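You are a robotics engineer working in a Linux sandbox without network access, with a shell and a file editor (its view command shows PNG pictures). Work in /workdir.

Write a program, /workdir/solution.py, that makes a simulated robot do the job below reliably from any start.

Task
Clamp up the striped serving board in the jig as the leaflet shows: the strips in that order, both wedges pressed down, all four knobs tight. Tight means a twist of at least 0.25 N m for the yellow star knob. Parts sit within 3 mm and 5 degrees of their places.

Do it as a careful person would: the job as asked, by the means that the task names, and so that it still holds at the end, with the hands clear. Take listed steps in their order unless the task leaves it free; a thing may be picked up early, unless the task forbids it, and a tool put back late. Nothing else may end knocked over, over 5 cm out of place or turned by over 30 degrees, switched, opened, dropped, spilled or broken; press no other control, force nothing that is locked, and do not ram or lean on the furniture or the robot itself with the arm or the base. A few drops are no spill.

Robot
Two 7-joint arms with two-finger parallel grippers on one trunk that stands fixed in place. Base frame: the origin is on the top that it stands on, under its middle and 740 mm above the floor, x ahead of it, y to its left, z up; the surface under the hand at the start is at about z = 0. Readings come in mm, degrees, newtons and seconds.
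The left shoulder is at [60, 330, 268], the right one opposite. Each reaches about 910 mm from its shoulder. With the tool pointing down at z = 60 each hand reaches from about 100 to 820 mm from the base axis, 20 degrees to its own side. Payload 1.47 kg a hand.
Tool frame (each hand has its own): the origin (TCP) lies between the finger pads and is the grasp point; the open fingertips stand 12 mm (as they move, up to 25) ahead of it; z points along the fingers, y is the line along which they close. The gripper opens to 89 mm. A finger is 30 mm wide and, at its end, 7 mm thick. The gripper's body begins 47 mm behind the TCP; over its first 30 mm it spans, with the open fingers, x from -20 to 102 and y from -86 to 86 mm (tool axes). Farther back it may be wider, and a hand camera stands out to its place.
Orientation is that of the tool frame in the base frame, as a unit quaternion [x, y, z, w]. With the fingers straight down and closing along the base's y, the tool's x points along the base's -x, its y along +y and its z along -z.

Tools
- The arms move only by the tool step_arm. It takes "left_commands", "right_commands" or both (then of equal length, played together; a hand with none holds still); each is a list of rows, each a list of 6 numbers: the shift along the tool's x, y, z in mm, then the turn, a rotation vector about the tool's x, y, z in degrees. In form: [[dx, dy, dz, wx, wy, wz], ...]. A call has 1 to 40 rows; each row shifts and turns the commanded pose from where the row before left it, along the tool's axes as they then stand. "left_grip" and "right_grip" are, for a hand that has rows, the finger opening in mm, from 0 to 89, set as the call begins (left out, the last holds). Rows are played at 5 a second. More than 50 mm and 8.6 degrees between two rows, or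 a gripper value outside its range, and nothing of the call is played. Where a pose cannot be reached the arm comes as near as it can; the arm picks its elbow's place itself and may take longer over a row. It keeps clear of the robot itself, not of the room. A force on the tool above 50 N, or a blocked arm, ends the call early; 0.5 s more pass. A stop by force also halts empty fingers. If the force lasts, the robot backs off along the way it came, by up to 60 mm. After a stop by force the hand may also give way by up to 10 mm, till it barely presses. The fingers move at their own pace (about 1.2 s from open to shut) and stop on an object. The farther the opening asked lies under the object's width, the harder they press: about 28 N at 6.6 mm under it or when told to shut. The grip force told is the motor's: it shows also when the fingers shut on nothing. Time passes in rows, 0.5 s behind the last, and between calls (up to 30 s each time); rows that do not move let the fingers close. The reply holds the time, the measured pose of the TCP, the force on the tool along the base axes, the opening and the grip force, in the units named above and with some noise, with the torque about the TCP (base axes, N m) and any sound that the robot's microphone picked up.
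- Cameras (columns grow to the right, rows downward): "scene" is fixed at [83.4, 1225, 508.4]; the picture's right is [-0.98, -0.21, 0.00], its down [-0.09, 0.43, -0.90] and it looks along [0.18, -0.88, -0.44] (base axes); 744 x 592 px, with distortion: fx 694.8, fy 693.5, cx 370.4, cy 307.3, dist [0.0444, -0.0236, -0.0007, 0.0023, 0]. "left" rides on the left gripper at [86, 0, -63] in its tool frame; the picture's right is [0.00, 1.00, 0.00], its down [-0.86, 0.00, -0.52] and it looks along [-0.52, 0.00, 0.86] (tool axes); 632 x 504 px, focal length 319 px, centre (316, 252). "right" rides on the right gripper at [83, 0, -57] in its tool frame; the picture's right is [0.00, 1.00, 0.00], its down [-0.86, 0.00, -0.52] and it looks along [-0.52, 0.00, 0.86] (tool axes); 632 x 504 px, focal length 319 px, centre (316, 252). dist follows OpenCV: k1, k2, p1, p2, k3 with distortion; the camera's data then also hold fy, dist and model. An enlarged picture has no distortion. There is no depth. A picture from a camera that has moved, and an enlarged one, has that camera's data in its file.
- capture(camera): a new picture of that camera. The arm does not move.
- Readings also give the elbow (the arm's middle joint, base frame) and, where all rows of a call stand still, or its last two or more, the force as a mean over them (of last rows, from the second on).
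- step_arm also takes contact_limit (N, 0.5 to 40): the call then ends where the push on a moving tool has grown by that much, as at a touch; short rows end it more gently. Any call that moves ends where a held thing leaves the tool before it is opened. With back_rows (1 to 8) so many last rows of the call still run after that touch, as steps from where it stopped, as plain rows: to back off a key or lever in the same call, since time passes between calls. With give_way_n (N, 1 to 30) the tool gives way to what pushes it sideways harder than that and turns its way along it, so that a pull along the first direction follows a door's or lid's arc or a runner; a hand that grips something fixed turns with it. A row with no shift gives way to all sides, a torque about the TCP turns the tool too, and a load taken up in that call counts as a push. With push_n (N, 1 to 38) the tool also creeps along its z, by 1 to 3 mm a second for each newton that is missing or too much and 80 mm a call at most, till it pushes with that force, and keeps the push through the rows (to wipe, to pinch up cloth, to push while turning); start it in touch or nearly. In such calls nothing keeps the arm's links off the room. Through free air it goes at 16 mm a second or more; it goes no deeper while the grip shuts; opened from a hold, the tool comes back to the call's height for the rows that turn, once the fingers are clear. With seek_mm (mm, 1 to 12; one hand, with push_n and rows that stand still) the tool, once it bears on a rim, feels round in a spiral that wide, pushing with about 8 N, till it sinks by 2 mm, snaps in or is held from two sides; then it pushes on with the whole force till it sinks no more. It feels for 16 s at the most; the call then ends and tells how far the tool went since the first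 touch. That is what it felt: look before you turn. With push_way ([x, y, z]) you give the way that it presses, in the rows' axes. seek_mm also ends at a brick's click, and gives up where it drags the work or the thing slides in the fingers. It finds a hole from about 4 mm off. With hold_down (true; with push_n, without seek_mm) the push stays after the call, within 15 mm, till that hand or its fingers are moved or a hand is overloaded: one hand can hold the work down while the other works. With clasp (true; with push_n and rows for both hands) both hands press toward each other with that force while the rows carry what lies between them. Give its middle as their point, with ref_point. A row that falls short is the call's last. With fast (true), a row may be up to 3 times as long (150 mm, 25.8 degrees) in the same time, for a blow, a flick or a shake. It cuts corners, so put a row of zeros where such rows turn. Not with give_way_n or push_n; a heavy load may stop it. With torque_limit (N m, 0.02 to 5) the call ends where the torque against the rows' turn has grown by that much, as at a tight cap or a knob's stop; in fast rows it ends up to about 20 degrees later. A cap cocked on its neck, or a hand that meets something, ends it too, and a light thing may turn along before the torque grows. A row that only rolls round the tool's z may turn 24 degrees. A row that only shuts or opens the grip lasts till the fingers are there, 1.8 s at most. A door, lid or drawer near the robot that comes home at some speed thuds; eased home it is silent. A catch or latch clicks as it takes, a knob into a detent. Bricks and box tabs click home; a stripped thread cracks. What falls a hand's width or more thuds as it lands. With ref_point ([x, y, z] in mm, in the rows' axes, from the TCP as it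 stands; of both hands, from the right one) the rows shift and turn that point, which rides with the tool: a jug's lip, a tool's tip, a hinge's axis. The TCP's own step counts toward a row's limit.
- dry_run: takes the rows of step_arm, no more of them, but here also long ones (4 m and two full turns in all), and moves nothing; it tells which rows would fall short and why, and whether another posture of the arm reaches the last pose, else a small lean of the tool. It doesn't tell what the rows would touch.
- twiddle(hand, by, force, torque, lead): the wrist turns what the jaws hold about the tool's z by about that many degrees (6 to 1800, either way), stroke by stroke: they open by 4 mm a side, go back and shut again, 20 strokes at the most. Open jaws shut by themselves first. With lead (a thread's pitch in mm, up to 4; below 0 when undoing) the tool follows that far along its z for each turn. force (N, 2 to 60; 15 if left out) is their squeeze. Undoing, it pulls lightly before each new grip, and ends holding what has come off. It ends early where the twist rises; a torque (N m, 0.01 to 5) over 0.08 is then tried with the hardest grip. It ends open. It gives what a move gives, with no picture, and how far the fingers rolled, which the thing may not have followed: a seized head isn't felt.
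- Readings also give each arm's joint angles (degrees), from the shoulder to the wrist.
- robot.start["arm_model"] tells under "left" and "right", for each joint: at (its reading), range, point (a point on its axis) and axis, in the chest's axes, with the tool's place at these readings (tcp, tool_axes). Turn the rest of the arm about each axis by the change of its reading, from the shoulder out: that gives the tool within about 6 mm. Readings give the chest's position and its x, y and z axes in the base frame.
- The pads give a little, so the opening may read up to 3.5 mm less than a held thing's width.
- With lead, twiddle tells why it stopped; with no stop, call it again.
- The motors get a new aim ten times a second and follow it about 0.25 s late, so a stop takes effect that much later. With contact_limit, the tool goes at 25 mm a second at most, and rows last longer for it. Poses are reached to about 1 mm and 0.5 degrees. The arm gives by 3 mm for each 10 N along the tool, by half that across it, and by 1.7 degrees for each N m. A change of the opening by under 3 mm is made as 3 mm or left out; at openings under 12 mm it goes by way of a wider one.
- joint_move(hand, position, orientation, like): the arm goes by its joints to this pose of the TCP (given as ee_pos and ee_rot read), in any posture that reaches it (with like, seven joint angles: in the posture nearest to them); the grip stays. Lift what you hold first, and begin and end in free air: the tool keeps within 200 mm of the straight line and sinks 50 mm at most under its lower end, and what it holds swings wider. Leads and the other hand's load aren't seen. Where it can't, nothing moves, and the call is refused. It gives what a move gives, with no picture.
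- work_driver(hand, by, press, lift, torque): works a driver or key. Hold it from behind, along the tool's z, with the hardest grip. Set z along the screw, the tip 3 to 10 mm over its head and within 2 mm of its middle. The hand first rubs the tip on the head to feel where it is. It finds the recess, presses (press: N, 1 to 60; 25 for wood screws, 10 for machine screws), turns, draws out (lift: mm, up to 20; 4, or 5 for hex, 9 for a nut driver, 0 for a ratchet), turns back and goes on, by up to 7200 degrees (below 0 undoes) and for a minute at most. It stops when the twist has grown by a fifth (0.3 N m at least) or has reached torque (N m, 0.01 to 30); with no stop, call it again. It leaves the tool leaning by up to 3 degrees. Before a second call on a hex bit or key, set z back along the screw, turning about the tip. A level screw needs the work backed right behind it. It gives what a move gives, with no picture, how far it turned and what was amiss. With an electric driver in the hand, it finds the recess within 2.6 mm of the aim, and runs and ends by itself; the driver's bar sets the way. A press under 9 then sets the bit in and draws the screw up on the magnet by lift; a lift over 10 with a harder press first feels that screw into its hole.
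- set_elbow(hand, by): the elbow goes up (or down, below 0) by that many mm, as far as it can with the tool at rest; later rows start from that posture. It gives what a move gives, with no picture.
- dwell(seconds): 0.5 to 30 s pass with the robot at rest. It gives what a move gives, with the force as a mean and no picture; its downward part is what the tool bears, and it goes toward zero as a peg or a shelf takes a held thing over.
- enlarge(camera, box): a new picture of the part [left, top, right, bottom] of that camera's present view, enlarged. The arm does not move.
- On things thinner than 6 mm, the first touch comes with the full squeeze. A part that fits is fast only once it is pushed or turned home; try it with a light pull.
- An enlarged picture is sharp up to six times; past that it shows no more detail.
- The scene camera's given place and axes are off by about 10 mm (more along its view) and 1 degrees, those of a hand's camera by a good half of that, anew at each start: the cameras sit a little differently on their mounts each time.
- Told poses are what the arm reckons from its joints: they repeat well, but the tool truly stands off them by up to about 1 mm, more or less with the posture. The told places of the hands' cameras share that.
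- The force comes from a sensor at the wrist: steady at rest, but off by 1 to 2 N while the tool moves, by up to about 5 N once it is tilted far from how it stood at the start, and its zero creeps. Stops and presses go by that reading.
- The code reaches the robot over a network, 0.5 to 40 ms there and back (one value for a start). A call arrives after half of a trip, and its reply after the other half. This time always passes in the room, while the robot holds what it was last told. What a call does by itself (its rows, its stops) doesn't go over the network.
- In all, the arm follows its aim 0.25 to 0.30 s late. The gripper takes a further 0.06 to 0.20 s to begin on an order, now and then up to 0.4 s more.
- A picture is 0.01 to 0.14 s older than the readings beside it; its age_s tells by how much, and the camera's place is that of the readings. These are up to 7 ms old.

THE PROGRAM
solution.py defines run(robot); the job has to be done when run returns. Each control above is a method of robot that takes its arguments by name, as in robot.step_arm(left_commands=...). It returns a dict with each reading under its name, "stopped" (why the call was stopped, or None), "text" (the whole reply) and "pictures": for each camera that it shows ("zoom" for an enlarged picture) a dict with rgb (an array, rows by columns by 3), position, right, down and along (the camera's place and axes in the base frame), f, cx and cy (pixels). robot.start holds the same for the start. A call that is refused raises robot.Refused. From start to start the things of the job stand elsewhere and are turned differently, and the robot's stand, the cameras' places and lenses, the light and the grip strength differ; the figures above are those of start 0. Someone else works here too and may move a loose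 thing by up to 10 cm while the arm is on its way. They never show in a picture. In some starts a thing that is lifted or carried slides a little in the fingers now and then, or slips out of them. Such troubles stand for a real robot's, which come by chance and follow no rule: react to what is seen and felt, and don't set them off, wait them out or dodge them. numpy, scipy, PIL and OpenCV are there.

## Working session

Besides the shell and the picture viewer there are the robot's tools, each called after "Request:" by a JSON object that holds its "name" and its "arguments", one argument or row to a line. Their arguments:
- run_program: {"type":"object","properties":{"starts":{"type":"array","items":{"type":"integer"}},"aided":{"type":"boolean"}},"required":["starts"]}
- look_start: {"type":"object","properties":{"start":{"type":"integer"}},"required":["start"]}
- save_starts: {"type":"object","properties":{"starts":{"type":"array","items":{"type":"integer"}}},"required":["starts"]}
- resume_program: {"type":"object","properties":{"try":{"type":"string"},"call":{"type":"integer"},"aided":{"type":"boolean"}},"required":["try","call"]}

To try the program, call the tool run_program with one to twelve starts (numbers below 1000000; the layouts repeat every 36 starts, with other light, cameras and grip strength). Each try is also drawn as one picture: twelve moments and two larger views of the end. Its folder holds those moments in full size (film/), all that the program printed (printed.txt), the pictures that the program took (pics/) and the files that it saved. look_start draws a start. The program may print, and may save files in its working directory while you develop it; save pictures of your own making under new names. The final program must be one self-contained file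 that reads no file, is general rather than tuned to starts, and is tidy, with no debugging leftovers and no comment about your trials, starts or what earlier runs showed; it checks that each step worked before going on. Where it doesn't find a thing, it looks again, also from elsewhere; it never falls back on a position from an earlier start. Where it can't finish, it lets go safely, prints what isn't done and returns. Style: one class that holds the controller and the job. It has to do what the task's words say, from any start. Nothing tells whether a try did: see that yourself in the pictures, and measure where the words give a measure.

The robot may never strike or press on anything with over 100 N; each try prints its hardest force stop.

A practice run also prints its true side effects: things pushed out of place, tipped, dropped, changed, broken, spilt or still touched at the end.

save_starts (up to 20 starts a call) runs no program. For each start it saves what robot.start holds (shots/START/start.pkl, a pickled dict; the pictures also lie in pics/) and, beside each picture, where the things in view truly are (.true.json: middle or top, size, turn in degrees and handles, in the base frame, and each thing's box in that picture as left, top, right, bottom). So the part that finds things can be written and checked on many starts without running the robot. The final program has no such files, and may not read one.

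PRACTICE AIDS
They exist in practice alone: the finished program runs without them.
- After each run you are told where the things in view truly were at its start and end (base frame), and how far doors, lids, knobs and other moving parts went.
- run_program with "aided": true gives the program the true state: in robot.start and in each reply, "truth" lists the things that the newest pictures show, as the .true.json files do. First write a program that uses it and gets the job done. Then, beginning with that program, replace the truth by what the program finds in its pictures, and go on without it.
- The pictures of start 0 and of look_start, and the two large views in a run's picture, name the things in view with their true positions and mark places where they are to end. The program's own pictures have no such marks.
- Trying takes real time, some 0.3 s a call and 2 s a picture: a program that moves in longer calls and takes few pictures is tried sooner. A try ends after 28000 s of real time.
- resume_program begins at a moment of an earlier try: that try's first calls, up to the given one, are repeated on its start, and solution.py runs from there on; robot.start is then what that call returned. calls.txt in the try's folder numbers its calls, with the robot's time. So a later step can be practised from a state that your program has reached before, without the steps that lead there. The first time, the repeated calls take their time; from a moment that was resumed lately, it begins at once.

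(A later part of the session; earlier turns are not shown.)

```bash
cd /workdir; cat src/g_job.py | sed -n 1,420p
```

```text
# ---------------------------------------------------------------- the controller and the job

# Where to try next, in the jig's frame, when a part catches on its way in.
ALONG_RAILS = [(x, 0) for x in (3, -3, 6, -6, 9, -9)]
ROUND_GUIDE = [(0, -2), (0, 2), (1.5, 0), (-1.5, 0), (0, -4), (0, 4), (3, 0), (-3, 0), (0, -6), (0, 6)]
ROUND_STUD = np.vstack([ring(2.5, (90, 270, 30, 210, 150, 330), 0),
                        ring(5.0, (90, 270, 45, 225, 135, 315, 0, 180), 0)])[:, :2]


class BoardClamper:
    """Works with one hand at a time, while the other one waits at its side."""

    def __init__(self, robot):
        self.robot, self.state = robot, dict(robot.start)
        chest = pose(np.transpose(self.state["chest axes"]), self.state["chest position"])
        self.arms = {}
        for hand in HANDS:
            model, picture = self.state["arm_model"][hand], self.state["pictures"][hand]
            axes = np.transpose([picture["right"], picture["down"], picture["along"]])
            self.arms[hand] = Record(
                at=np.array(model["at"]), range=np.array(model["range"]), zeros=np.zeros(7),
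                point=moved(chest, model["point"]), axis=np.array(model["axis"]) @ chest[:3, :3].T,
                tool=chest @ pose(np.transpose(model["tool_axes"]), model["tcp"]),
                mount=inv(self.told(hand)) @ pose(axes, picture["position"]))
        self.room = leaflet_boxes(shift(545), 2400)  # wherever it may stand, till it is seen
        self.hand, self.loads, self.aim, self.setbacks = HANDS[0], {}, shift(), []
        self.jig, self.loose, self.placed, self.knobs = None, [], [], {}

    # ------------------------------------------------------------ readings and plain moves

    @property
    def load(self):
        return self.loads.get(self.hand)

    def told(self, hand):
        return pose(Rotation.from_quat(self.state[hand + "_ee_rot"]).as_matrix(),
                    self.state[hand + "_ee_pos"])

    def tool(self, hand=None):
        hand = hand or self.hand
        arm = self.arms[hand]
        return self.told(hand) @ tool_error(arm, self.state[hand + "_joint angles"], arm.zeros)

    def reading(self, name):
        return np.array(self.state[f"{self.hand}_{name}"])

    def call(self, control, **arguments):
        """Runs a control and returns why it stopped, if it did."""
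        try:
            reply = getattr(self.robot, control)(**arguments)
        except self.robot.Refused:
            return "refused"
        self.state.update(reply)
        if self.load and ("left the tool" in (reply.get("stopped") or "")
                          or self.reading("opening") < self.load.width - 4):
            del self.loads[self.hand]
            raise RuntimeError("the part slipped out of the fingers")
        return reply.get("stopped") or ""

    def play(self, rows, **options):
        """Plays the rows; false if something stopped them."""
        return not any(self.call("step_arm", **{self.hand + "_commands": rows[first:first + 40]},
                                 **options) for first in range(0, len(rows), 40))

    def grip(self, opening):
        self.play([STILL], **{self.hand + "_grip": float(min(opening, 89))})

    def move(self, *frames, step=25, **options):
        return self.play(rows_along([self.tool(), *frames], step, 8) + [STILL], **options)

    def reach(self, *frames, exact=True):
        """Moves through free air to the last of the frames; where it can't, it backs off."""
        start = frames[-2] if len(frames) > 1 else self.tool()
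        for _ in range(3):
            free = self.move(*frames)
            frames = frames[-1:]
            distance, angle = apart(self.tool(), frames[0])
            if not free or max(distance, 2 * angle) < (1.5 if exact else 6) or distance > 40:
                break
        if not free or distance > 6 or angle > 3:
            if apart(self.tool(), start)[0] < 150:
                self.move(start)
            raise RuntimeError("the arm fell short" if free else "the arm met something")

    def rise(self, height):
        self.reach(raised(self.tool(), height), exact=False)

    def feel(self, target, force, slow, step=2):
        """Moves toward the target till it touches, slowly at the end; the distance left."""
        way = self.tool()[:3, 3] - target[:3, 3]
        if norm(way) < slow + 5 or self.move(shift(*way * slow / norm(way)) @ target,
                                             step=5, contact_limit=force):
            self.move(target, step=step, contact_limit=force)
        return (self.tool()[:3, 3] - target[:3, 3]) @ way / norm(way)

    # ------------------------------------------------------------ moving about the room

    def surroundings(self, hand, margin=0):
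        """The room and the rest of the robot, as they stand while this hand works."""
        other = other_hand(hand)
        tool, joints = self.tool(other), self.state[other + "_joint angles"]
        if other == self.hand:
            tool = self.parking(other)
            joints = inverse(self.arms[other], tool)[0]
        return (self.room + stand_boxes([arm.point[0] for arm in self.arms.values()], margin)
                + arm_boxes(self.arms[other], joints, margin)
                + grown(carried(tool, hand_boxes(self.state[other + "_opening"])), margin))

    def covers(self, but=None, hand=None, margin=0):
        """Everything above the table that a hand can meet or that can hide a part from it."""
        boxes = self.surroundings(hand or self.hand, margin)
        if self.jig is not None:
            boxes += carried(self.jig, JIG)
        for part in self.loose + self.placed:
            if part is not but:
                boxes += carried(part.frame, part.kind.boxes)
        for holder, load in self.loads.items():
            if holder != self.hand and load is not but:
                boxes += carried(self.tool(holder) @ load.held, load.kind.boxes)
        return boxes

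    def obstacles(self, but=None, hand=None, ground=0, margin=SELF_MARGIN):
        """The covers and the table; a higher ground allows for things that lie there unseen."""
        return self.covers(but, hand, margin) + carried(shift(z=ground), [TABLE])

    def body(self):
        """The hand with its load, in the tool's frame."""
        load = carried(self.load.held, self.load.kind.boxes) if self.load else []
        return hand_boxes(self.reading("opening")) + load

    def route(self, goal, ways):
        """The nearest pair of exits from the hand and the goal with a clear way of the joints between."""
        arm, body = self.arms[self.hand], self.body()
        close, obstacles = (self.obstacles(ground=30, margin=SELF_MARGIN - less) for less in (0, 10))
        ends = product(*([end for way in ways for end in exits(arm, frame, joints, body, close, way)]
                         for frame, joints in ((self.tool(), self.reading("joint angles")),
                                               (goal, inverse(arm, goal)[0][0]))))
        ends = sorted(ends, key=lambda pair: pair[0].length + pair[1].length)
        for margin in (20, 8):
            roomy = [pair for pair in ends if min(pair[0].room, pair[1].room) > margin - 10]
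            for first, last in roomy[::1 + len(roomy) // 150]:
                postures = sweep(first.joints, last.joints)
                if (clearance(forward(arm, postures)[0], body, obstacles).min() > margin
                        and clearance(link_spots(arm, postures)[:, 4:], [cube(36)], obstacles).min() > 0):
                    return first, last
        return None

    def travel(self, goal, detour=True):
        """Goes up, across by the joints, and down; by way of the open middle if need be."""
        self.aim = goal
        distance, angle = apart(self.tool(), goal)
        if norm((goal - self.tool())[:2, 3]) > 10 or angle > 10:
            ends = self.route(goal, UP) or self.route(goal, UP + OUTWARD)
            if not ends and not detour:
                raise RuntimeError("there is no way there")
            if not ends:
                side = np.sign(self.arms[self.hand].point[0][1])
                self.travel(shift(350, 80 * side, 330) @ downward(180), False)
                return self.travel(goal, False)
            if ends[0].length:
                self.reach(ends[0].frame, exact=False)
            self.swing(ends[1])
        if max(apart(self.tool(), goal)) > 1.5:
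            self.reach(goal)

    def swing(self, end):
        """Goes by the joints in short hops, which keep to the way that was checked."""
        arm, joints = self.arms[self.hand], self.reading("joint angles")
        hops = np.linspace(joints, end.joints, int(abs(end.joints - joints)[:6].max() / 50) + 2)
        for first, last in zip(hops, hops[1:]):
            frames = forward(arm, sweep(first, last))[0]
            goal = end.frame if np.array_equal(last, hops[-1]) else frames[-1]
            told = goal @ inv(tool_error(arm, last, arm.zeros))
            stopped = self.call("joint_move", hand=self.hand, position=told[:3, 3].tolist(),
                                orientation=Rotation.from_matrix(told[:3, :3]).as_quat().tolist(),
                                like=last.tolist())
            if stopped == "refused":
                way = [*frames[4:-1:4], goal]
                rows = rows_along([self.tool(), *way], 200, 45)
                if "fall short" in self.robot.dry_run(**{self.hand + "_commands": rows})["text"]:
                    raise RuntimeError("the robot is in its own way")
                self.reach(*way, exact=False)
            elif stopped:
                raise RuntimeError("the arm met something")

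    def parking(self, hand):
        """Out to the side and a little back, where the shoulder's bulge is out of the way."""
        x, y, _ = self.arms[hand].point[0]
        return shift(x, y, 500) @ turn(z=115 * np.sign(y)) @ shift(370) @ downward()

    def use(self, hand):
        if hand != self.hand:
            self.travel(self.parking(self.hand))
            self.hand = hand

    def pose_costs(self, hand, frames, body, margin):
        """What it costs a hand to go to each of the frames; infinite if it can't be there."""
        obstacles = self.obstacles(hand=hand, ground=min(margin, 25), margin=max(SELF_MARGIN - margin, 10))
        costs = np.where(clearance(frames, body, obstacles) > margin, 0.0, np.inf)
        free = np.isfinite(costs)
        if free.any():
            costs[free] += reach_costs(self.arms[hand], frames[free], obstacles)
        return costs + self.blame(hand, frames) + [
            np.dot(apart(self.tool(hand), frame), (1 / 500, 1 / 150)) for frame in frames]

    def blame(self, hand, frames):
        """Costs for those of the frames at or under which there has been trouble before."""
        counts = np.zeros(len(frames))
        for failed, aim in self.setbacks:
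            alike = (frames[:, :3, :3] * aim[:3, :3]).sum((1, 2)) > 2.9
            near = norm((frames - aim)[:, :2, 3], axis=1) < 20
            counts += alike * near * (1 if failed == hand else 0.5)
        return 4 * counts ** 2

    def go_to_any(self, frames, opening, height):
        """Takes an empty hand to this height over the handiest of the frames, and returns that."""
        for hand, limit in ((self.hand, 5), (other_hand(self.hand), 9), (self.hand, 12)):
            costs = self.pose_costs(hand, raised(np.array(frames), height), hand_boxes(opening), 3)
            if costs.min() < limit:
                self.use(hand)
                self.grip(opening)
                self.travel(raised(frames[costs.argmin()], height))
                return frames[costs.argmin()]
        raise RuntimeError("neither hand gets there")

    # ------------------------------------------------------------ looking

    def look(self):
        self.call("dwell", seconds=0.5)  # a picture is older than its readings, so the arm has to be at rest
        self.call("capture", camera=self.hand)
        picture = self.state["pictures"][self.hand]
        view = make_view(picture, self.tool(), self.arms[self.hand].mount, self.reading("opening"))
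        view.hand, view.told, view.joints = self.hand, self.told(self.hand), self.reading("joint angles")
        return view

    def share_shown(self, hand, tool, points, planes):
        """The share of the points that the open hand's camera would show from this pose."""
        picture = self.robot.start["pictures"][hand]
        camera = tool @ self.arms[hand].mount
        local = moved(inv(camera), points)
        field = 0.92 * np.array([picture["cx"], picture["cy"]]) / picture["f"]
        body = self.body() if self.load else hand_boxes(89)
        fingers = box_planes(carried(tool, body[:7] + body[11:]))
        return np.mean((abs(local[:, :2]) < field * local[:, 2:]).all(1)
                       & ~hidden(camera[:3, 3], points, np.vstack([fingers, planes])))

    def look_at(self, points, distance, but=None, unlike=(), stay=False, along=None):
        """A view of the points, from another side than the views given as unlike, or along a line.

        The other hand takes it if it sees much better, unless this one is to stay at work.
        """
        middle, options, loaded = points.mean(0), [], bool(self.load)
        for hand, toll in ((self.hand, 0), (other_hand(self.hand), 3)):
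            if toll and (stay or loaded or any(cost < toll + 2 for cost, _, _ in options)):
                break
            frames, costs = outlooks(self.arms[hand].mount, middle, distance * np.array([1, 1.25, 1.6]))
            costs += self.pose_costs(hand, frames, self.body() if loaded else hand_boxes(89), 25)
            sides = unit((frames @ self.arms[hand].mount)[:, :3, 3] - middle)
            for view in unlike:
                costs += 5 * np.maximum(1 - norm(sides - unit(view.camera[:3, 3] - middle), axis=1) / 0.6, 0)
            if along is not None:
                costs += 12 * np.maximum(0.7 - abs(sides @ along), 0)
            planes = box_planes(self.covers(but, hand))
            options += [(toll + costs[k] + 8 - 8 * self.share_shown(hand, frames[k], points, planes),
                         hand, frames[k]) for k in np.argsort(costs)[:40] if np.isfinite(costs[k])]
        for _, hand, frame in sorted(options, key=lambda option: option[0])[:4]:
            try:
                self.use(hand)
                self.travel(frame)
                if not loaded and self.reading("opening") < 85:
                    self.grip(89)
                return self.look()
            except RuntimeError as trouble:
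                if loaded and not self.load:
                    raise
                print(f"Looking from elsewhere: {trouble}.")
        raise RuntimeError("there is nowhere to look from")

    def look_over(self, x, y, distance, **options):
        steps = np.array([-0.3, 0, 0.3]) * distance
        return self.look_at(grid(x + steps, y + steps, 65.0).reshape(-1, 3), distance, **options)

    def find_jig(self):
        """Looks over the table till the jig shows, and returns the views taken."""
        views = []
        for y in (100, -150, 400, -400):
            views.append(self.look_over(380, y * (1 if self.hand == "left" else -1), 440))
            self.jig = outline_jig(views, (400, 0), (400, 700), 5)
            if self.jig is not None:
                return views
        raise RuntimeError("the jig isn't to be seen")

    def calibrate(self, views):
        """Finds how this hand's camera and joints sit, from the jig's screws in views that differ widely."""
        screws, hand, arm = moved(self.jig, SCREWS + (0, 0, 2)), self.hand, self.arms[self.hand]
        frames = np.concatenate([outlooks(arm.mount, screws.mean(0) + (0, aside, 0), (200, 290, 400))[0]
                                 for aside in (-130, 0, 130)])
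        planes, costs = box_planes(self.covers()), self.pose_costs(hand, frames, hand_boxes(89), 40)
        frames = [frame for frame, cost in zip(frames, costs)
                  if cost < 4 and self.share_shown(hand, frame, screws, planes) > 0.6]
        for _ in range(min(len(frames), 9)):
            self.travel(max(frames, key=lambda frame: min(
                np.dot(apart(view.tool, frame), (1, 2)) for view in views)))
            views.append(self.look())
        for slack in (18, 8, 4):
            jig, agreed = fit_screws(views, self.jig, slack, arm=arm)
            self.jig = jig @ turn(z=0 if guides_side(views, jig) > 0 else 180)
        if agreed < 20:
            raise RuntimeError("too few of the jig's screws were found")

    def track_jig(self, *views, guess=None):
        """Follows the jig, which is loose, by its screws; false if the views don't settle it."""
        jig, covers = self.jig if guess is None else guess, self.covers()
        covers = covers + carried(self.tool(), self.body()[11:]) if guess is None else []
        for slack in (6,) if guess is None else (14, 5):
            jig, agreed = fit_screws(views, jig, slack, covers)
        distance, angle = apart(self.jig, jig)
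        if agreed < (2 if distance < 3 and angle < 1 else 4):
            return False
        for part in self.placed:
            part.frame = jig @ inv(self.jig) @ part.frame
        self.jig = jig
        return True

    def refind_jig(self):
        """Looks at the whole jig from farther and farther off till its place is settled."""
        views = []
        for distance in (280, 360, 440):
            screws = moved(self.jig, SCREWS + (0, 0, 2))
            views.append(self.look_at(screws, distance, unlike=views, stay=True))
            if self.track_jig(views[-1]):
                return
            jig = outline_jig(views, self.jig[:2, 3], (340, 340), 4)
            if jig is not None and self.track_jig(
                    *views, guess=jig @ turn(z=180 * (apart(jig, self.jig)[1] > 90))):
                return
        raise RuntimeError("the jig's screws aren't to be seen")

    def hover(self, frame):
        """Takes the hand to a pose in the jig's frame and sees that the jig is where it was."""
        self.travel(self.jig @ frame)
        if not self.track_jig(self.look()):
            self.refind_jig()
            self.travel(self.jig @ frame)

    def notice(self, view):
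        """Brings the list of loose parts up to date with a view."""
        for part in list(self.loose):
            covers = self.covers(part)
            if silhouette(part.kind, part.frame, view, box_planes(own_hand(view) + covers))[2] > 0.6:
                fit = fit_part(part.kind, part.frame, [view], covers, 9)
                distance = apart(view.camera, fit.frame)[0]
                if fit.agreement < 0.5:
                    self.forget(part)
                elif fit.score > 0.7 and distance < part.distance:
                    part.frame, part.distance = fit.frame, distance
        for group in FAMILIES:
            while any([self.recognise(view, group, outline)
                       for outline in blobs(view, group, self.covers())]):
                pass

    def forget(self, part):
        self.loose = [other for other in self.loose if other is not part]

    def recognise(self, view, group, outline):
        """Lists the part that makes an outline, if there is one."""
        x, y, _ = onto(view, outline, 10).mean(0)
        if not (-100 < x < 750 and abs(y - self.jig[1, 3]) < 680
                and norm(view.camera[:3, 3] - (x, y, 0)) < 750):
            return False
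        covers = self.covers()
        part = best_fit([(kind, frame) for kind in KINDS if kind.colour in group
                         for frame in guesses(kind, view, outline)], [view], covers)
        solid = covers[len(self.room):]
        if part.score < 0.68 or clearance(part.frame, part.kind.boxes, solid)[0] < -6:
            return False
        part.distance = apart(view.camera, part.frame)[0]
        self.loose.append(part)
        return True

    def surplus(self, kind):
        return sum(part.kind is kind for part in self.loose + self.placed) - kind.count

    def missing(self, kinds):
        return [kind for kind in kinds if self.surplus(kind) < 0]

    def heap_choices(self, kind, view, spot, reach):
        """Guesses for a fallen part, told apart from the listed things of its colour."""
        alike = [box for part in self.loose + self.placed if family(part.kind) == family(kind)
                 for box in carried(part.frame, part.kind.boxes)]
        frames = heap_guesses(kind, view, spot, reach, self.surroundings(view.hand) + alike)
        return [(kind, frame) for frame in frames]

    def scan(self, x, y, kinds):
        """Looks round a spot for parts on the table, then for these kinds on top of things."""
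        view = self.look_over(x, y, 330)
        self.notice(view)
        for kind in kinds:
            if self.missing([kind]):
                for _, frame in self.heap_choices(kind, view, (x, y), 200)[:1]:
                    self.inspect(Record(kind=kind, frame=frame))

    def search(self, kinds):
        """Looks round the table till all parts of these kinds are listed."""
        for part in list(self.loose):
            if (self.surplus(part.kind) > 0 and part.distance > 0
                    and family(part.kind) in map(family, self.missing(kinds))):
                self.inspect(part)
        for x, ys in ((130, (200, -200, 0, 450, -450)), (400, (400, -400, 0))):
            for y in ys:
                if self.missing(kinds):
                    self.scan(x, self.jig[1, 3] + y, kinds)

    def survey(self):
        for self.hand in HANDS:
            self.rise(max(380 - self.tool()[2, 3], 1))
        for self.hand in HANDS[::-1]:
            self.travel(self.parking(self.hand))
```

```bash
cd /workdir; cat src/g_job.py | sed -n 420,800p
```

```text
            self.travel(self.parking(self.hand))
        views, calibrated = self.find_jig(), []
        beyond = carried(shift(y=self.jig[1, 3]), BEYOND)
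        self.room = self.room[:1] + beyond
        for hand in sorted(HANDS, key=lambda hand: hand != self.hand):
            self.use(hand)
            side = 1 if hand == "left" else -1
            own = [self.look_over(330, self.jig[1, 3] + side * 330, 440, stay=True)]
            own += [view for view in views if view.hand == hand]
            self.calibrate(own)
            calibrated += own
            foot = find_leaflet(calibrated, self.jig)
            if foot is not None:
                self.room = leaflet_boxes(foot) + beyond
            for view in own:
                self.notice(view)
        self.search(KINDS)

    def inspect(self, part):
        """Looks closely at a loose part, from two sides unless it is plain how it lies."""
        points = moved(part.frame, np.vstack([corners(box) for box in part.kind.boxes]))
        if not any(lies_as(part.kind, part.frame, rest) for rest in part.kind.rests):
            points[:, 2] = np.maximum(points[:, 2], BOARD + 2)
        kinds, views = [kind for kind in KINDS if family(kind) == family(part.kind)], []
        while len(views) < 2:
            views.append(self.look_at(points, 140 + part.kind.size.max() / 2, part, views, bool(views)))
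            outline = project(views[-1], moved(part.frame, part.kind.points))
            fit = best_fit([(part.kind, part.frame)] + [
                (kind, frame) for kind in kinds for frame in guesses(kind, views[-1], outline)],
                views, self.covers(part))
            plain = fit.score > 0.8 and any(lies_as(fit.kind, fit.frame, rest) for rest in fit.kind.rests)
            if plain and fit.kind.long:
                break
        self.forget(part)
        if not plain:
            choices = [choice for kind in self.missing(kinds)
                       for choice in self.heap_choices(kind, views[0], part.frame[:2, 3], 70)]
            aslant = best_fit(choices + [(fit.kind, fit.frame)], views, self.covers(), ASLANT)
            if aslant.score > fit.score + 0.08 and (
                    aslant.kind.long or clearance(aslant.frame, aslant.kind.boxes, self.covers())[0] < 4):
                fit = aslant
        found = fit.score > 0.6 and clearance(fit.frame, fit.kind.boxes, carried(self.jig, JIG[:1]))[0] > -8
        if found:
            fit.distance = 0
            self.loose.append(fit)
        self.notice(views[-1])
        if found and fit.kind is WEDGE and self.faces_about(fit):
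            fit.frame = fit.frame @ FACE_ABOUT

    def faces_about(self, wedge):
        """Whether a view from its side shows that a wedge's flat face is where its sloped one was seen."""
        view = self.look_at(moved(wedge.frame, WEDGE.points), 150, wedge, along=wedge.frame[:3, 0])
        seen, other = (fit_part(WEDGE, frame, [view], self.covers(wedge), 6, UPRIGHT).score
                       for frame in (wedge.frame, wedge.frame @ FACE_ABOUT))
        return other > max(seen + 0.06, 0.7)

    def check(self, kind, goal, slack):
        """Sees that a part of this kind is at its place in the jig, and lists it."""
        points = moved(self.jig @ goal, np.vstack([corners(box) for box in kind.boxes]))
        points[:, 2] = max(points[:, 2].max(), BOARD) + 2
        views = []
        while len(views) < 3:
            views.append(self.look_at(points, 260, unlike=views))
            if not self.track_jig(views[-1]):
                self.refind_jig()
            fit = fit_part(kind, self.jig @ goal, views[-1:], self.covers(), 6)
            miss = abs(untwist(inv(self.jig @ goal) @ fit.frame))
            if fit.agreement > 0.6 and (miss < (3, slack, 3, 3, 3, slack)).all():
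                self.placed.append(Record(kind=kind, frame=self.jig @ goal))
                return
        raise RuntimeError(f"the {kind.name} isn't in its place")

    # ------------------------------------------------------------ planning a part's way

    def pick_costs(self, hand, part, frame):
        """The costs of a part's grasps if it lies at this frame."""
        costs = part.kind.grasps.cost + self.blame(hand, frame @ part.kind.grasps.frame)
        return grasp_costs(self.arms[hand], part.kind, frame, self.obstacles(part, hand), costs, 7)

    def place_costs(self, hand, part, goal, costs):
        """For each of the kind's twins, the costs of its grasps with the part set into the jig."""
        kind, obstacles = part.kind, self.obstacles(part, hand)
        if kind is KNOB:
            angle = self.stroke_range(hand, goal[:2, 3])[1]
            upright = (kind.grasps.frame[:, 2, 2] < -0.999) & (angle > 0)
            costs = np.where(upright, costs + 288 / max(angle, 1) - 1, np.inf)
        if kind is OAK:
            ahead = -inv(kind.grasps.frame)[:, 0, 3]
            costs = costs + abs(ahead - 45) / 45
        return np.array([grasp_costs(self.arms[hand], kind, frame, obstacles,
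                                     costs + self.blame(hand, frame @ kind.grasps.frame), 5)
                         for frame in self.jig @ goal @ np.array(kind.twins)])

    def direct_plan(self, part, frame, goal):
        """The best way for one hand to take a part that lies at frame to its goal."""
        plans = []
        for hand in HANDS:
            costs = self.place_costs(hand, part, goal, self.pick_costs(hand, part, frame))
            twin, grasp = np.unravel_index(costs.argmin(), costs.shape)
            plans.append(Record(part=part, hand=hand, grasp=grasp, twin=part.kind.twins[twin],
                                cost=costs.min() + 0.6 * (hand != self.hand)))
        return min(plans, key=lambda plan: plan.cost)

    def free_spots(self, part, rest):
        """Frames on the table where a part could lie with room round it, handy ones first."""
        places = product(range(160, 521, 30), self.jig[1, 3] + np.arange(-540, 541, 30))
        turns = np.array([turn(z=yaw) @ rest for yaw in range(0, 360, 30)])
        frames = np.concatenate([shift(x, y) @ turns for x, y in places])
        room = clearance(frames, part.kind.boxes, self.covers(part, margin=SELF_MARGIN))
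        costs = norm(frames[:, :2, 3] - (330, self.jig[1, 3] / 2), axis=1) / 8 - np.minimum(room, 45)
        spots = []
        for k in np.argsort(costs):
            if room[k] > 20 and all(np.dot(apart(frames[k], spot), (1, 1.5)) > 100 for spot in spots):
                spots.append(frames[k])
                if len(spots) == 20:
                    break
        return spots

    def onward_cost(self, part, spot, goal, number):
        """What it costs to get a part from a spot to its goal, or else to an earlier landing."""
        kind, cost = part.kind, self.direct_plan(part, spot, goal).cost
        if cost > 20 and number:
            righting = np.any([landing_grasps(kind.grasps, landing, kind.twins)
                               for landing in kind.landings[:number]], 0)
            picks = min(self.pick_costs(hand, part, spot)[righting].min(initial=20) for hand in HANDS)
            cost = 20 + picks / 2
        return cost

    def landing_plan(self, part, goal, number, limit):
        """The best way to give a part this landing elsewhere, at an onward cost under a limit."""
        best, weighed = Record(cost=np.inf), 0
        picks = {hand: self.pick_costs(hand, part, part.frame) for hand in HANDS}
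        obstacles = {hand: self.obstacles(part, hand) for hand in HANDS}
        for spot in self.free_spots(part, part.kind.landings[number]):
            ways = [(grasp_costs(self.arms[hand], part.kind, spot @ twin, obstacles[hand],
                                 picks[hand], 7), hand, twin)
                    for hand, twin in product(HANDS, part.kind.twins)]
            costs, hand, twin = min(ways, key=lambda way: way[0].min())
            if costs.min() < best.cost - 4:
                onward, weighed = self.onward_cost(part, spot, goal, number), weighed + 1
                if onward < limit:
                    best = cheapest([best, Record(part=part, hand=hand, grasp=costs.argmin(),
                                                  spot=spot @ twin, cost=costs.min() + onward + 3)])
            if best.cost < 9 or weighed == 10:
                break
        return best

    def relay_plan(self, part, goal):
        """The way to the best landing that a part can be given, if that brings it any further."""
        for number, landing in enumerate(part.kind.landings[:1 if part.kind.long else None]):
            if lies_as(part.kind, part.frame, landing):
                limit = self.onward_cost(part, part.frame, goal, number) - 0.5
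                return self.landing_plan(part, goal, number, limit)
            best = self.landing_plan(part, goal, number, np.inf)
            if np.isfinite(best.cost):
                break
        return best

    def aside_plan(self, part):
        """The best way just to take a part up; a bar by its end, which leaves room for a hand-over."""
        toll = 4 * (abs(part.kind.grasps.frame[:, 0, 3]) < 55) * part.kind.long
        costs = np.array([self.pick_costs(hand, part, part.frame) + toll for hand in HANDS])
        hand, grasp = np.unravel_index(costs.argmin(), costs.shape)
        return Record(part=part, hand=HANDS[hand], grasp=grasp, cost=costs.min() + 30)

    def plan(self, kind, goal):
        """What to do next to get a part of this kind to its goal; one on top of things goes first."""
        parts = [part for part in self.loose if part.kind is kind]
        parts = [part for part in parts
                 if not any(lies_as(kind, part.frame, rest) for rest in kind.rests)] or parts
        if not parts:
            raise RuntimeError(f"no {kind.name} is to be seen")
        plans = [self.direct_plan(part, part.frame, goal) for part in parts]
        best = min(plans, key=lambda plan: plan.cost - (plan.part.distance == 0))
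        unsure = [plan for plan in plans if plan.part.distance > 0]
        if best.cost < 7 or unsure:
            return best if best.cost < 7 else min(unsure, key=lambda plan: plan.cost)
        if all(np.isinf(self.place_costs(hand, best.part, goal, kind.grasps.cost).min())
               for hand in HANDS):
            raise RuntimeError(f"neither hand gets to the {kind.name}'s place")
        best = cheapest([best] + [self.relay_plan(part, goal) for part in parts])
        if np.isfinite(best.cost):
            return best
        neighbours = [other for other in self.loose if other.kind in PARTS and any(
            clearance(part.frame, kind.boxes, carried(other.frame, other.kind.boxes))[0] < 25
            for part in parts)]
        return cheapest([best] + [self.aside_plan(part) for part in neighbours])

    # ------------------------------------------------------------ handling parts

    def take(self, part, number):
        """Shuts the fingers on a part with one of its kind's grasps, after a last look."""
        kind = part.kind
        grasp, width = kind.grasps.frame[number], kind.grasps.width[number]
        room = clearance(withdrawn(part.frame @ grasp, 8), hand_boxes(width + 7),
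                         self.obstacles(part, margin=0))[0]
        self.grip(width + 7 + 2 * np.clip(room - 3, 0, 5))
        self.travel(withdrawn(part.frame @ grasp, 55))
        view = self.look()
        fit = fit_part(kind, part.frame, [view], self.covers(part), 6, (4, 4, 0.3, 0.2, 0.2, 4))
        part.distance = np.inf
        if fit.agreement < 0.55 or max(apart(fit.frame, part.frame)) > 5:
            raise RuntimeError(f"the {kind.name} isn't where it was seen")
        self.reach(withdrawn(part.frame @ grasp, 40))
        if self.feel(part.frame @ grasp, 6, 25) > 3:
            raise RuntimeError("the fingers met something")
        self.grip(width - 8)
        felt = self.reading("opening") + 0.15
        if kind in STRIPS and abs(kind.size[1:].sum() - width - felt) < min(abs(width - felt), 1):
            part.frame, part.distance = part.frame @ turn(x=90), 0
            raise RuntimeError(f"the {kind.name} lies on another face than it seemed to")
        if abs(width - felt) > 2.5:
            raise RuntimeError(f"the fingers didn't shut on the {kind.name}")
        if kind in STRIPS + (OAK,) and not self.loads and sharpest_step(part.frame, self.look()) > max(
                0.125, 1.5 * sharpest_step(part.frame, view)):
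            raise RuntimeError(f"the {kind.name} has moved along its length")
        offset = untwist(inv(self.tool()) @ part.frame @ grasp) * (1, 0, 1, 0, 1, 0)
        self.forget(part)
        self.loads[self.hand] = Record(kind=kind, width=width, held=twist(offset) @ inv(grasp))

    def lift(self):
        """Takes the load up, and a little aside first if it lies close by the robot's stand."""
        frames = np.array([shift(*way) @ self.tool() for way in ring(15, range(0, 360, 45), 8)])
        frames = [raised(self.tool(), 8), *frames[clearance(frames, self.body(), self.covers()) > 3]]
        stand = stand_boxes([arm.point[0] for arm in self.arms.values()], 0)
        best = frames[np.minimum(clearance(raised(frames, 30), self.body(), stand), 12).argmax()]
        self.reach(best, raised(best, 47), exact=False)

    def release(self, spare, height=60):
        """Opens the fingers by this much and takes them away from the load."""
        self.grip(self.loads.pop(self.hand).width + spare)
        self.reach(withdrawn(self.tool(), height), exact=False)

    def put_down(self, spot):
        target, kind = spot @ inv(self.load.held), self.load.kind
        self.travel(raised(target, 55))
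        if self.feel(raised(target, -5), 5, 25) > 22:
            raise RuntimeError("something lies in the way")
        self.loose.append(Record(kind=kind, frame=spot, distance=np.inf))
        self.release(12)

    def put_aside(self):
        """Lays the load on a free spot, its usual way up if the grasp allows that."""
        load = self.load
        for rest in load.kind.landings:
            spots = np.reshape([spot @ twin for spot in self.free_spots(load, rest)
                                for twin in load.kind.twins], (-1, 4, 4))
            tools = raised(spots @ inv(load.held), 8)
            costs = (self.pose_costs(self.hand, tools, hand_boxes(load.width + 12), 3)
                     + np.where(tools[:, 2, 2] < -0.55, 1 + tools[:, 2, 2], np.inf))
            if np.isfinite(costs).any():
                return self.put_down(spots[costs.argmin()])
        raise RuntimeError(f"there is nowhere to put the {load.kind.name}")

    def drag(self, part):
        """Draws a part that the fingers can't get round into the open, with their tips on its top."""
        others, boxes = self.covers(part, margin=SELF_MARGIN), part.kind.boxes
        ways = np.concatenate([ring(length, range(0, 360, 20), 0) for length in (30, 55)])
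        rooms = np.array([clearance([shift(*way * share) @ part.frame for share in np.arange(7) / 6],
                                    boxes, others) for way in ways])
        free = rooms.min(1) > min(rooms[0, 0] - 1, 4)
        gain = np.minimum(rooms[:, [2, 6]], 24).sum(1) - abs(ways @ part.frame[:3, 1]) / 10 * part.kind.long
        way = ways[np.argmax(np.where(free, gain - norm(ways, axis=1) / 20, -99))]
        top = shift(*part.frame[:2, 3], moved(part.frame, part.kind.points)[:, 2].max())
        tools = np.array([top @ downward(yaw) @ shift(y=6 * lean) @ turn(x=42 * lean)
                          @ shift(0, -7 * lean, -fingertip(0))
                          for yaw in range(0, 360, 15) for lean in (0, -1, 1)])
        clear = clearance(shift(*way) @ raised(tools, 8), hand_boxes(0), others) > 3
        start = self.go_to_any(tools[clear] if clear.any() else tools[::3], 0, 8)
        part.distance, press = np.inf, {"push_n": 5, "push_way": (-start[2, :3]).tolist()}
        if abs(self.feel(raised(start, -6), 2, 14) - 6) < 5:
            self.play([STILL] * 3, **press)
            self.move(shift(*way) @ self.tool(), step=4, **press)
            part.frame = shift(*way) @ part.frame
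        self.rise(60)

    def hand_over(self):
        """Passes a bar that lay on its side to the other hand, which grips its other two faces."""
        giver, taker, load, kind = self.hand, other_hand(self.hand), self.load, self.load.kind
        lean = turn(x=-45 * np.sign(self.arms[giver].point[0][1]))
        tools = np.array([shift(380, 0, 250) @ turn(z=yaw) @ lean @ downward(camera)
                          @ shift(*-load.held[:3, 3]) for yaw in (0, -25, 25) for camera in (0, 180)])
        usual = kind.rests[0] @ np.array(kind.twins)[:, None] @ kind.grasps.frame
        grasps = np.where(usual[..., 2, 2].min(0) < -0.95, kind.grasps.cost, np.inf)
        obstacles, body = self.obstacles(hand=taker), grown(hand_boxes(load.width + 20), 30)
        costs = np.array([
            grasp_costs(self.arms[taker], kind, tool @ load.held, obstacles + carried(tool, body),
                        grasps + cost + self.blame(taker, tool @ load.held @ kind.grasps.frame), 17)
            for tool, cost in zip(tools, self.pose_costs(giver, tools, self.body(), 20))])
        if np.isinf(costs.min()):
            raise RuntimeError(f"the {kind.name} can't be handed over")
        meeting, grasp = np.unravel_index(costs.argmin(), costs.shape)
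        self.travel(tools[meeting])
        load.frame, self.hand = self.tool() @ load.held, taker
        self.take(load, grasp)
        self.hand = giver
        self.release(20)
        self.use(taker)

    def fetch(self, kind, goal):
        """Brings a part over its goal in the jig; returns the goal turned as the part is held."""
        for _ in range(14):
            if not any(part.kind is kind for part in self.loose):
                self.search([kind])
            plan = self.plan(kind, goal)
            part = plan.part
            if np.isfinite(plan.cost):
                self.use(plan.hand)
            if part.distance > 0:
                self.inspect(part)
                continue
            if np.isinf(plan.cost):
                self.drag(part)
                continue
            self.take(part, plan.grasp)
            self.lift()
            if hasattr(plan, "twin"):
                self.hover(raised(goal @ plan.twin @ inv(self.load.held), 70))
                return goal @ plan.twin
            if hasattr(plan, "spot"):
                self.put_down(plan.spot)
                continue
            if part.kind.long and abs(self.load.held[1, 2]) > 0.7:
                self.hand_over()
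            self.put_aside()
        raise RuntimeError(f"the {kind.name} couldn't be brought to the jig")

    def lower(self, goal, offset, start, depth):
        """Lowers the load from this height at an offset from its goal; how high it catches.

        A bar that catches at one end hardly pushes back but twists in the fingers.
        """
        target = self.jig @ shift(*offset) @ goal @ inv(self.load.held)
        self.reach(raised(target, start))
        self.play([STILL] * 2)
        torque, mouth = self.reading("torque"), depth - 6
        height = self.feel(raised(target, mouth), 5, start) + mouth
        self.play([STILL] * 2)
        if height > mouth + 1.5 or norm(self.reading("torque") - torque) > 0.15:
            return height
        return self.feel(raised(target, -4), 5, start) - 4

    def insert(self, goal, depth, offsets):
        """Lowers the load into a seat of this depth; where it catches, tries beside it.

        If it stops a little high everywhere, it has slid down in the fingers.
        """
        start, tried = depth + 8, []
        for offset in [(0, 0), *offsets]:
            height = self.lower(goal, offset, start, depth)
            if height < depth / 4:
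                return
            tried.append((height, tuple(offset)))
            start = max(height, depth) + 5
            self.rise(start - height)
            if len(tried) > 2 and min(tried)[0] < 7:
                break
        height, offset = min(tried)
        if height > 7 or self.lower(goal, offset, start, depth) > 7:
            raise RuntimeError(f"the {self.load.kind.name} doesn't go in")

    def recover(self):
        """Gets the hands clear and empty after something went wrong, and looks for lost parts."""
        if not self.load:
            self.grip(self.reading("opening") + 8)
        self.move(withdrawn(self.tool(), np.clip(150 - self.tool()[2, 3], 30, 150)))
        x, y = self.tool()[:2, 3]
        for hand in sorted(self.loads, key=lambda hand: hand != self.hand):
            self.use(hand)
            self.put_aside()
        if self.jig is not None:
            self.scan(np.clip(x, 130, 500), np.clip(y, self.jig[1, 3] - 500, self.jig[1, 3] + 500), PARTS)
            self.search(PARTS)

    # ------------------------------------------------------------ the steps of the job

    def lay_strip(self, number):
        """Sets a strip down with room for a finger, then pushes it against the others."""
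        kind = STRIPS[number]
        width = kind.size[1]
        back = FENCE - sum(strip.size[1] for strip in STRIPS[:number + 1])
```

```bash
cd /workdir; cat src/g_job.py | sed -n 800,1001p; cat dev/hook.py
```

```text
        back = FENCE - sum(strip.size[1] for strip in STRIPS[:number + 1])
        goal = shift(0, back + width / 2, FLOOR + kind.size[2] / 2)
        spot = shift(y=-18) @ goal
        strip = next((part for part in self.loose if part.kind is kind and any(
            np.less(apart(self.jig @ goal, part.frame @ twin), (21, 4)).all() for twin in kind.twins)), None)
        if not strip:
            self.insert(self.fetch(kind, spot), 12, ALONG_RAILS)
            self.release(5)
        tips, thickness = (BOARD - 6.5, 7.2) if number == len(STRIPS) - 1 else (FLOOR + 4, 13.3)
        behind = self.jig @ shift(0, back - 22 - thickness, tips + fingertip(0))
        self.forget(strip)
        behind = self.go_to_any([behind @ downward(yaw) for yaw in (0, 180)], 0, 55)
        if self.feel(behind, 5, 30) > 3:
            raise RuntimeError("there is no room behind the strip")
        toward = self.jig[:3, 1]
        for _ in range(3):
            gap = self.feel(shift(*26 * toward) @ behind, 7, 30) - 4
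            self.reach(shift(*-5 * toward) @ self.tool())
            if gap < 1.5:
                break
        self.rise(60)
        self.check(kind, goal, 2.5)

    def lay_pressure_bar(self):
        back = FENCE - sum(strip.size[1] for strip in STRIPS)
        goal = shift(0, back - 10, FLOOR + 12)
        self.insert(self.fetch(PRESSURE_BAR, shift(y=-6) @ goal), 12, ALONG_RAILS)
        self.reach(raised(self.tool(), 2))
        self.feel(shift(*10 * self.jig[:3, 1]) @ self.tool(), 8, 12)
        self.release(12)
        self.check(PRESSURE_BAR, goal, 2.5)

    def set_wedge(self, x):
        goal = shift(x, -78.5, 58)
        self.insert(self.fetch(WEDGE, shift(0, -1, 4) @ goal), 30, ROUND_GUIDE)
        self.release(10)
        self.check(WEDGE, raised(goal, 1), 5)
        if self.faces_about(self.placed[-1]):
            self.loose.append(Record(kind=WEDGE, frame=self.placed.pop().frame @ FACE_ABOUT, distance=0))
            raise RuntimeError("the wedge sits back to front")

    def press_wedge(self, x):
        top = self.jig @ shift(x, -78.5, 88 + fingertip(0))
        top = self.go_to_any([top @ downward(yaw) for yaw in range(0, 360, 90)], 0, 25)
        self.feel(raised(top, -4), 6, 30)
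        self.play([STILL] * 8, push_n=36)
        height = self.tool()[2, 3] - top[2, 3]
        self.play([[0, 0, -7, 0, 0, 0]] * 5)
        if height > 3:
            raise RuntimeError("the wedge doesn't go down")

    def lay_oak_bar(self, x):
        goal = shift(x, 0, BOARD + 9) @ turn(z=90)
        self.insert(self.fetch(OAK, goal), 28, ROUND_STUD)
        self.release(12)
        self.check(OAK, goal, 3)

    def stroke_range(self, hand, stud):
        """The first tool pose and the angle of the longest stroke that a hand has at a stud."""
        arm = self.arms[hand]
        frames = np.array([shift(*stud) @ downward(yaw) for yaw in range(0, 360, 18)])
        tools = raised(self.jig @ frames, BOARD + 48)
        joints, costs = inverse(arm, tools)
        room = clearance(tools, hand_boxes(54), self.surroundings(hand, SELF_MARGIN))
        free = (costs < 4) & (abs(joints[:, 6]) < 164) & (room > 8)
        order = np.argsort(joints[:, 6] * (arm.axis[6] @ arm.tool[:3, 2]))
        best = max((run[free[run]] for run in np.split(order, np.flatnonzero(~free[order]))), key=len)
        return (frames[best[0]], 36 * ((len(best) - 1) // 2)) if len(best) else (None, 0)

    def roll(self, angle, step=24, **options):
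        count = max(int(np.ceil(abs(angle) / step)), 1)
        return self.play([[0, 0, 0, 0, 0, float(angle / count)]] * count, **options)

    def start_knob(self, stud):
        """Seats a knob on a stud and turns it till a light pull shows that the thread holds."""
        self.fetch(KNOB, shift(*stud, STUD_TOP + 11))
        for x, y in [(0, 0), *ROUND_STUD]:
            first, angle = self.stroke_range(self.hand, stud)
            middle = self.load.held[:3, 3]
            seat = shift(x, y, STUD_TOP + 11) @ first @ shift(*-middle)
            self.travel(raised(self.jig @ seat, 12))
            if self.feel(raised(self.jig @ seat, -10), 4, 16, step=1) < 1.5:
                self.load.held = self.load.held @ shift(z=8) @ turn(y=180)
                raise RuntimeError("the knob is upside down")
            self.roll(angle, 24 if norm(middle[:2]) < 1.5 else 8.2, push_n=5, ref_point=middle.tolist())
            if not self.play([[0, 0, -1, 0, 0, 0]] * 8, contact_limit=4):
                break
            self.hover(raised(inv(self.jig) @ self.tool(), 60))
        else:
            raise RuntimeError("the knob's thread doesn't catch")
        self.grip(self.loads.pop(self.hand).width + 10)
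        self.knobs[stud] = Record(hand=self.hand, turned=angle, offset=np.zeros(3))
        self.placed.append(Record(kind=KNOB, frame=self.jig @ shift(*stud, STUD_TOP + 7)))

    def round_knob(self, stud, share):
        """Sets the open fingers round a knob, this share into the stroke; returns the stroke's angle."""
        knob = self.knobs[stud]
        first, angle = self.stroke_range(knob.hand, stud)
        middle = max(STUD_TOP + 10 - PITCH * knob.turned / 360, BOARD + 29)
        frame = shift(*knob.offset) @ raised(first, middle + fingertip(35.5)) @ turn(z=share * angle)
        if self.hand == knob.hand and norm((self.tool() - self.jig @ frame)[:3, 3]) < 8:
            rolled = (untwist(inv(self.jig @ first) @ self.tool())[5] + 30) % 360 - 30
            self.roll(share * angle - rolled)
            self.reach(self.jig @ frame)
        else:
            self.use(knob.hand)
            self.hover(raised(frame, 70))
            self.grip(46)
            self.reach(raised(self.jig @ frame, 28))
            if self.feel(self.jig @ frame, 6, 28) > 3:
                raise RuntimeError("the fingers met something")
        return angle

    def run_down(self, stud, limit=None):
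        """Turns a knob down its stud, by so many degrees in all or till it meets the bar."""
        knob = self.knobs[stud]
        for _ in range(40):
            if limit and knob.turned >= limit:
                return self.rise(50)
            angle = self.round_knob(stud, 0)
            angle = min(angle, limit - knob.turned) if limit else angle
            self.grip(26)
            if abs(self.reading("opening") - 36) > 2.5:
                raise RuntimeError("the fingers didn't shut on the knob")
            start = inv(self.jig) @ self.tool()
            knob.offset += start[:3, 1] * (start[:2, 1] @ (start[:2, 3] - stud - knob.offset[:2]))
            free = self.roll(angle, push_n=3, torque_limit=0.15)
            knob.turned += angle if free else untwist(inv(self.jig @ start) @ self.tool())[5] % 360
            self.grip(46)
            if not free and knob.turned > 1500:
                return self.rise(50)
        raise RuntimeError("the knob doesn't come down")

    def tighten(self, stud):
        """Twists a knob till it resists, and returns how its lobes are then turned."""
        for _ in range(6):
            angle = self.round_knob(stud, 0.5)
            if "torque asked" in self.call("twiddle", hand=self.hand, by=min(angle / 2, 108),
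                                           force=40, torque=0.4, lead=PITCH):
                self.rise(70)
                seat = self.jig @ shift(*stud, BOARD + 29)
                fit = best_fit([(KNOB, seat @ turn(z=yaw)) for yaw in (0, 24, 48)], [self.look()], [])
                return untwist(inv(seat) @ fit.frame)[5]
        raise RuntimeError("the knob doesn't get tight")

    def tighten_all(self):
        """Goes round the knobs till they have stopped turning, since the work settles under them."""
        angles = np.array([self.tighten(stud) for stud in STUDS])
        for _ in range(3):
            before, angles = angles, np.array([self.tighten(stud) for stud in STUDS])
            if abs((angles - before + 36) % 72 - 36).max() < 12:
                break

    def attempt(self, name, step, *arguments):
        """Does a step, and tidies up and tries again where it goes wrong; false if it stays undone."""
        for setbacks in range(10):
            try:
                if setbacks:
                    self.recover()
                step(*arguments)
                return True
            except RuntimeError as trouble:
                print(f"{name}: {trouble}.")
                self.setbacks.append((self.hand, self.aim))
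        return False

    def finish(self):
        """Lets go of whatever is held, on top of what lies under it if need be, and stands back."""
        for self.hand in sorted(HANDS, key=lambda hand: hand != self.hand):
            if self.load:
                self.feel(raised(self.tool(), -self.tool()[2, 3]), 4, 120)
                self.release(12)
            self.grip(self.reading("opening") + 8)
            self.travel(self.parking(self.hand))

    def steps(self):
        return ([("Finding the jig and the parts", self.survey)]
                + [(f"Laying strip {k + 1}", self.lay_strip, k) for k in range(len(STRIPS))]
                + [("Laying the pressure bar", self.lay_pressure_bar)]
                + [("Setting a wedge", self.set_wedge, x) for x in GUIDES]
                + [("Pressing a wedge", self.press_wedge, x) for x in GUIDES]
                + [("Laying an oak bar", self.lay_oak_bar, x) for x in (-96, 96)]
                + [step for x in (-96, 96) for step in (
                    ("Starting a knob", self.start_knob, (x, -108)),
                    ("Running a knob down", self.run_down, (x, -108), 1400),
                    ("Starting a knob", self.start_knob, (x, 108)),
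                    ("Running a knob down", self.run_down, (x, 108)),
                    ("Running a knob down", self.run_down, (x, -108)))]
                + [("Pressing a wedge again", self.press_wedge, x) for x in GUIDES]
                + [("Tightening the knobs", self.tighten_all)])

    def work(self):
        steps = self.steps()
        while steps and self.attempt(*steps[0]):
            steps.pop(0)
        if steps:
            print("Not done:", "; ".join(step[0].lower() for step in steps))
        self.attempt("Standing back", self.finish)


def run(robot):
    BoardClamper(robot).work()


# ---- development hook (not part of the final program)
import pickle, time, sys, os, traceback, builtins
np.set_printoptions(suppress=True, precision=1, linewidth=200)
_log = open('log.txt', 'w'); _n = [0, 0]; _t0 = time.time()
def L(*a): builtins.print(*a, file=_log, flush=True)
def print(*a): builtins.print(*a); L('##', *a)
def _who():
    f = sys._getframe(2); out = []
    while f and len(out) < 12:
        if f.f_code.co_name in BoardClamper.__dict__ and f.f_code.co_name not in ('play', 'call', 'work', 'attempt', 'move'): out.append(f.f_code.co_name)
        f = f.f_back
    return '<'.join(out[:4])
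_call = BoardClamper.call
def call(self, control, **k):
    if time.time() - _t0 > 5000: print('DEV TIMEOUT'); raise SystemExit
    _n[0] += 1; who = _who(); h = self.hand; err = None
    try: out = _call(self, control, **k)
    except RuntimeError as e: err = e; out = None; L(_n[0], 'EXC', e)
    r = self.state
    if out == 'refused': L(_n[0], 'REFUSED', control, who, k.get('position')); return out
    S = self.state; rows = k.get(h + '_commands', [])
    opts = {a: b for a, b in k.items() if not a.endswith('_commands') and a not in ('camera', 'hand', 'orientation', 'like', 'position', 'ref_point')}
    if control != 'capture':
        extra = ' | '.join(l for l in r['text'].split('\n') if not l.startswith(('left_', 'right_', 'chest', 'time_s', 'left joints', 'right joints', 'stopped', 'stops so')))
        L(_n[0], '%.0f/%.0f' % (S['time_s'], time.time() - _t0), h[0], control[:4], who, len(rows), opts or '', 'p', S[h + '_ee_pos'], 'F', S[h + '_contact_force'], 'T%.2f,%.2f,%.2f' % tuple(S[h + '_torque']), 'o', S[h + '_opening'], 'q', np.int32(S[h + '_joint angles']), (r.get('stopped') or '')[:110], extra[:250])
    if err: raise err
    return out
BoardClamper.call = call
_look = BoardClamper.look
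def look(self):
    v = _look(self); _n[1] += 1; v.n = _n[0]; os.makedirs('v', exist_ok=True)
    L(_n[0], 'LOOK', sys._getframe(1).f_code.co_name, sys._getframe(2).f_code.co_name)
    cv2.imwrite('v/%04d.png' % v.n, v.rgb[..., ::-1])
    lite = lambda P: [(KINDS.index(p.kind), p.frame) for p in P]
    pickle.dump(dict(tool=v.tool, mount=self.arms[self.hand].mount, told=v.told, joints=v.joints, zeros=self.arms[self.hand].zeros, hand=self.hand, opening=v.opening, jig=self.jig, loose=lite(self.loose), placed=lite(self.placed),
                     load=self.load and (KINDS.index(self.load.kind), self.load.held), who=sys._getframe(1).f_code.co_name + '<' + sys._getframe(2).f_code.co_name, truth=self.state.get('truth')), open('v/%04d.pkl' % v.n, 'wb'))
    return v
BoardClamper.look = look
_fit = fit_part
def fit_part(kind, frame, *a, **k):
    f = _fit(kind, frame, *a, **k); who = sys._getframe(1).f_code.co_name
    if who in ('take', 'check') or sys._getframe(2).f_code.co_name == 'faces_about': L('   fit', who, kind.name, '%.2f %.2f' % (f.score, f.agreement), untwist(inv(frame) @ f.frame))
    return f
_sh = sharpest_step
def sharpest_step(*a):
    r = _sh(*a); L('   step %.2f' % r); return r
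def _wrap(name, show):
    old = getattr(BoardClamper, name)
    def new(self, *a, **k):
        j = self.jig; r = old(self, *a, **k); L('  ', name, show(self, r, j, *a)); return r
    setattr(BoardClamper, name, new)
_ls = lambda s: ' '.join('%s(%.0f,%.0f,%.0f%s)' % (p.kind.name[:4] * (p.kind is not STAND) or 'STND', *p.frame[:3, 3], ' up%.1f' % p.frame[2, 2] if p.kind is KNOB and p.frame[2, 2] < .98 else '') for p in s.loose)
_wrap('track_jig', lambda s, r, j, *a: (r, untwist(inv(j) @ s.jig)[[0, 1, 5]]))
_wrap('calibrate', lambda s, r, j, *a: (untwist(s.arms[s.hand].mount), untwist(s.jig)[[0, 1, 5]], s.arms[s.hand].zeros * 10))
_wrap('survey', lambda s, r, j, *a: (_ls(s), [k.name for k in s.missing(KINDS)], untwist(s.room[0][0] @ shift(-100, 0, -152.5) @ turn(y=-24))))
_wrap('inspect', lambda s, r, j, *a: _ls(s))
_wrap('take', lambda s, r, j, *a: untwist(s.load.held))
_wrap('tighten', lambda s, r, j, *a: (a, '%.1f' % r))
_wrap('feel', lambda s, r, j, *a: '%.1f' % r)
_wrap('plan', lambda s, r, j, *a: (r.part.kind.name, r.part.frame[:3, 3], r.hand, round(float(r.cost), 1), 'direct' if hasattr(r, 'twin') else r.spot[:3, 3] if hasattr(r, 'spot') else 'aside', untwist(r.part.kind.grasps.frame[r.grasp])))
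_att = BoardClamper.attempt
def attempt(self, name, step, *a):
    L('==== %s %s call %d' % (name, a, _n[0]))
    lite = lambda P: [dict(vars(p), kind=KINDS.index(p.kind)) for p in P]
    pickle.dump(dict(start=self.robot.start, hand=self.hand, jig=self.jig, arms=self.arms, room=self.room, loose=lite(self.loose), placed=lite(self.placed), k=self._k, knobs=self.knobs, n=_n[0], setbacks=self.setbacks), open('state_%d.pkl' % _n[0], 'wb'))
    self._k += 1
    if STOP is not None and self._k > STOP: raise SystemExit
    return _att(self, name, step, *a)
BoardClamper.attempt = attempt
def run(robot):
    class R:
        def __getattr__(s, n): return getattr(robot, n)
        def dry_run(s, **k):
            _n[0] += 1; r = robot.dry_run(**k); L(_n[0], 'dry', r['text'][:330].replace('\n', ' ')); return r
    r = R(); st = None
    if RESUME.endswith('.pkl'):
        st = pickle.load(open(RESUME, 'rb')); r.start = st['start']; _n[0] = int(RESUME.split('_')[-1][:-4])
    c = BoardClamper(r); c._k = 0
    if st:
        c.state.update(robot.start); c._k = st['k']
        for a in ('hand', 'jig', 'arms', 'room', 'knobs', 'setbacks'): setattr(c, a, st.get(a, getattr(c, a)))
        for h in st.get('mounts', ()): c.arms[h].mount = st['mounts'][h]
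        for a in ('loose', 'placed'): setattr(c, a, [Record(**dict(p, kind=KINDS[p['kind']])) for p in st[a]])
        steps = c.steps()[st['k']:]; c.steps = lambda: steps
    try: c.work()
    except SystemExit: pass
    except Exception: print(traceback.format_exc())
    L('END', time.time() - _t0)
if INJECT:
    _due = [None]; _take = BoardClamper.take; _call2 = BoardClamper.call; _rng = []; _drops = []
    def take(self, part, number):
        if not _rng: _rng.append(np.random.default_rng([INJECT, int(abs(self.jig[:2, 3]).sum() * 100)]))
        _take(self, part, number); k = self.load.kind
        chance = 0.55 if k is WEDGE else 0.5 if k is KNOB else 0.4 if k is PRESSURE_BAR else 0.3 if k is OAK else 0.15
        if len(self.loads) == 1 and _drops.count(k.name) < 2 and len(_drops) < 7 and _rng[0].random() < chance: _due[0] = int(_rng[0].integers(1, 5))
    def call(self, control, **k):
        if _due[0] is not None and control != 'capture':
            _due[0] -= 1
            if _due[0] < 0 and self.load and self.tool()[2, 3] < 190:
                _due[0] = None; load = self.loads.pop(self.hand); _drops.append(load.kind.name)
                _call2(self, 'step_arm', **{self.hand + '_commands': [STILL], self.hand + '_grip': load.width + 6.0})
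                raise RuntimeError('INJECTED drop')
            if not self.load: _due[0] = None
        return _call2(self, control, **k)
    BoardClamper.take = take; BoardClamper.call = call
```

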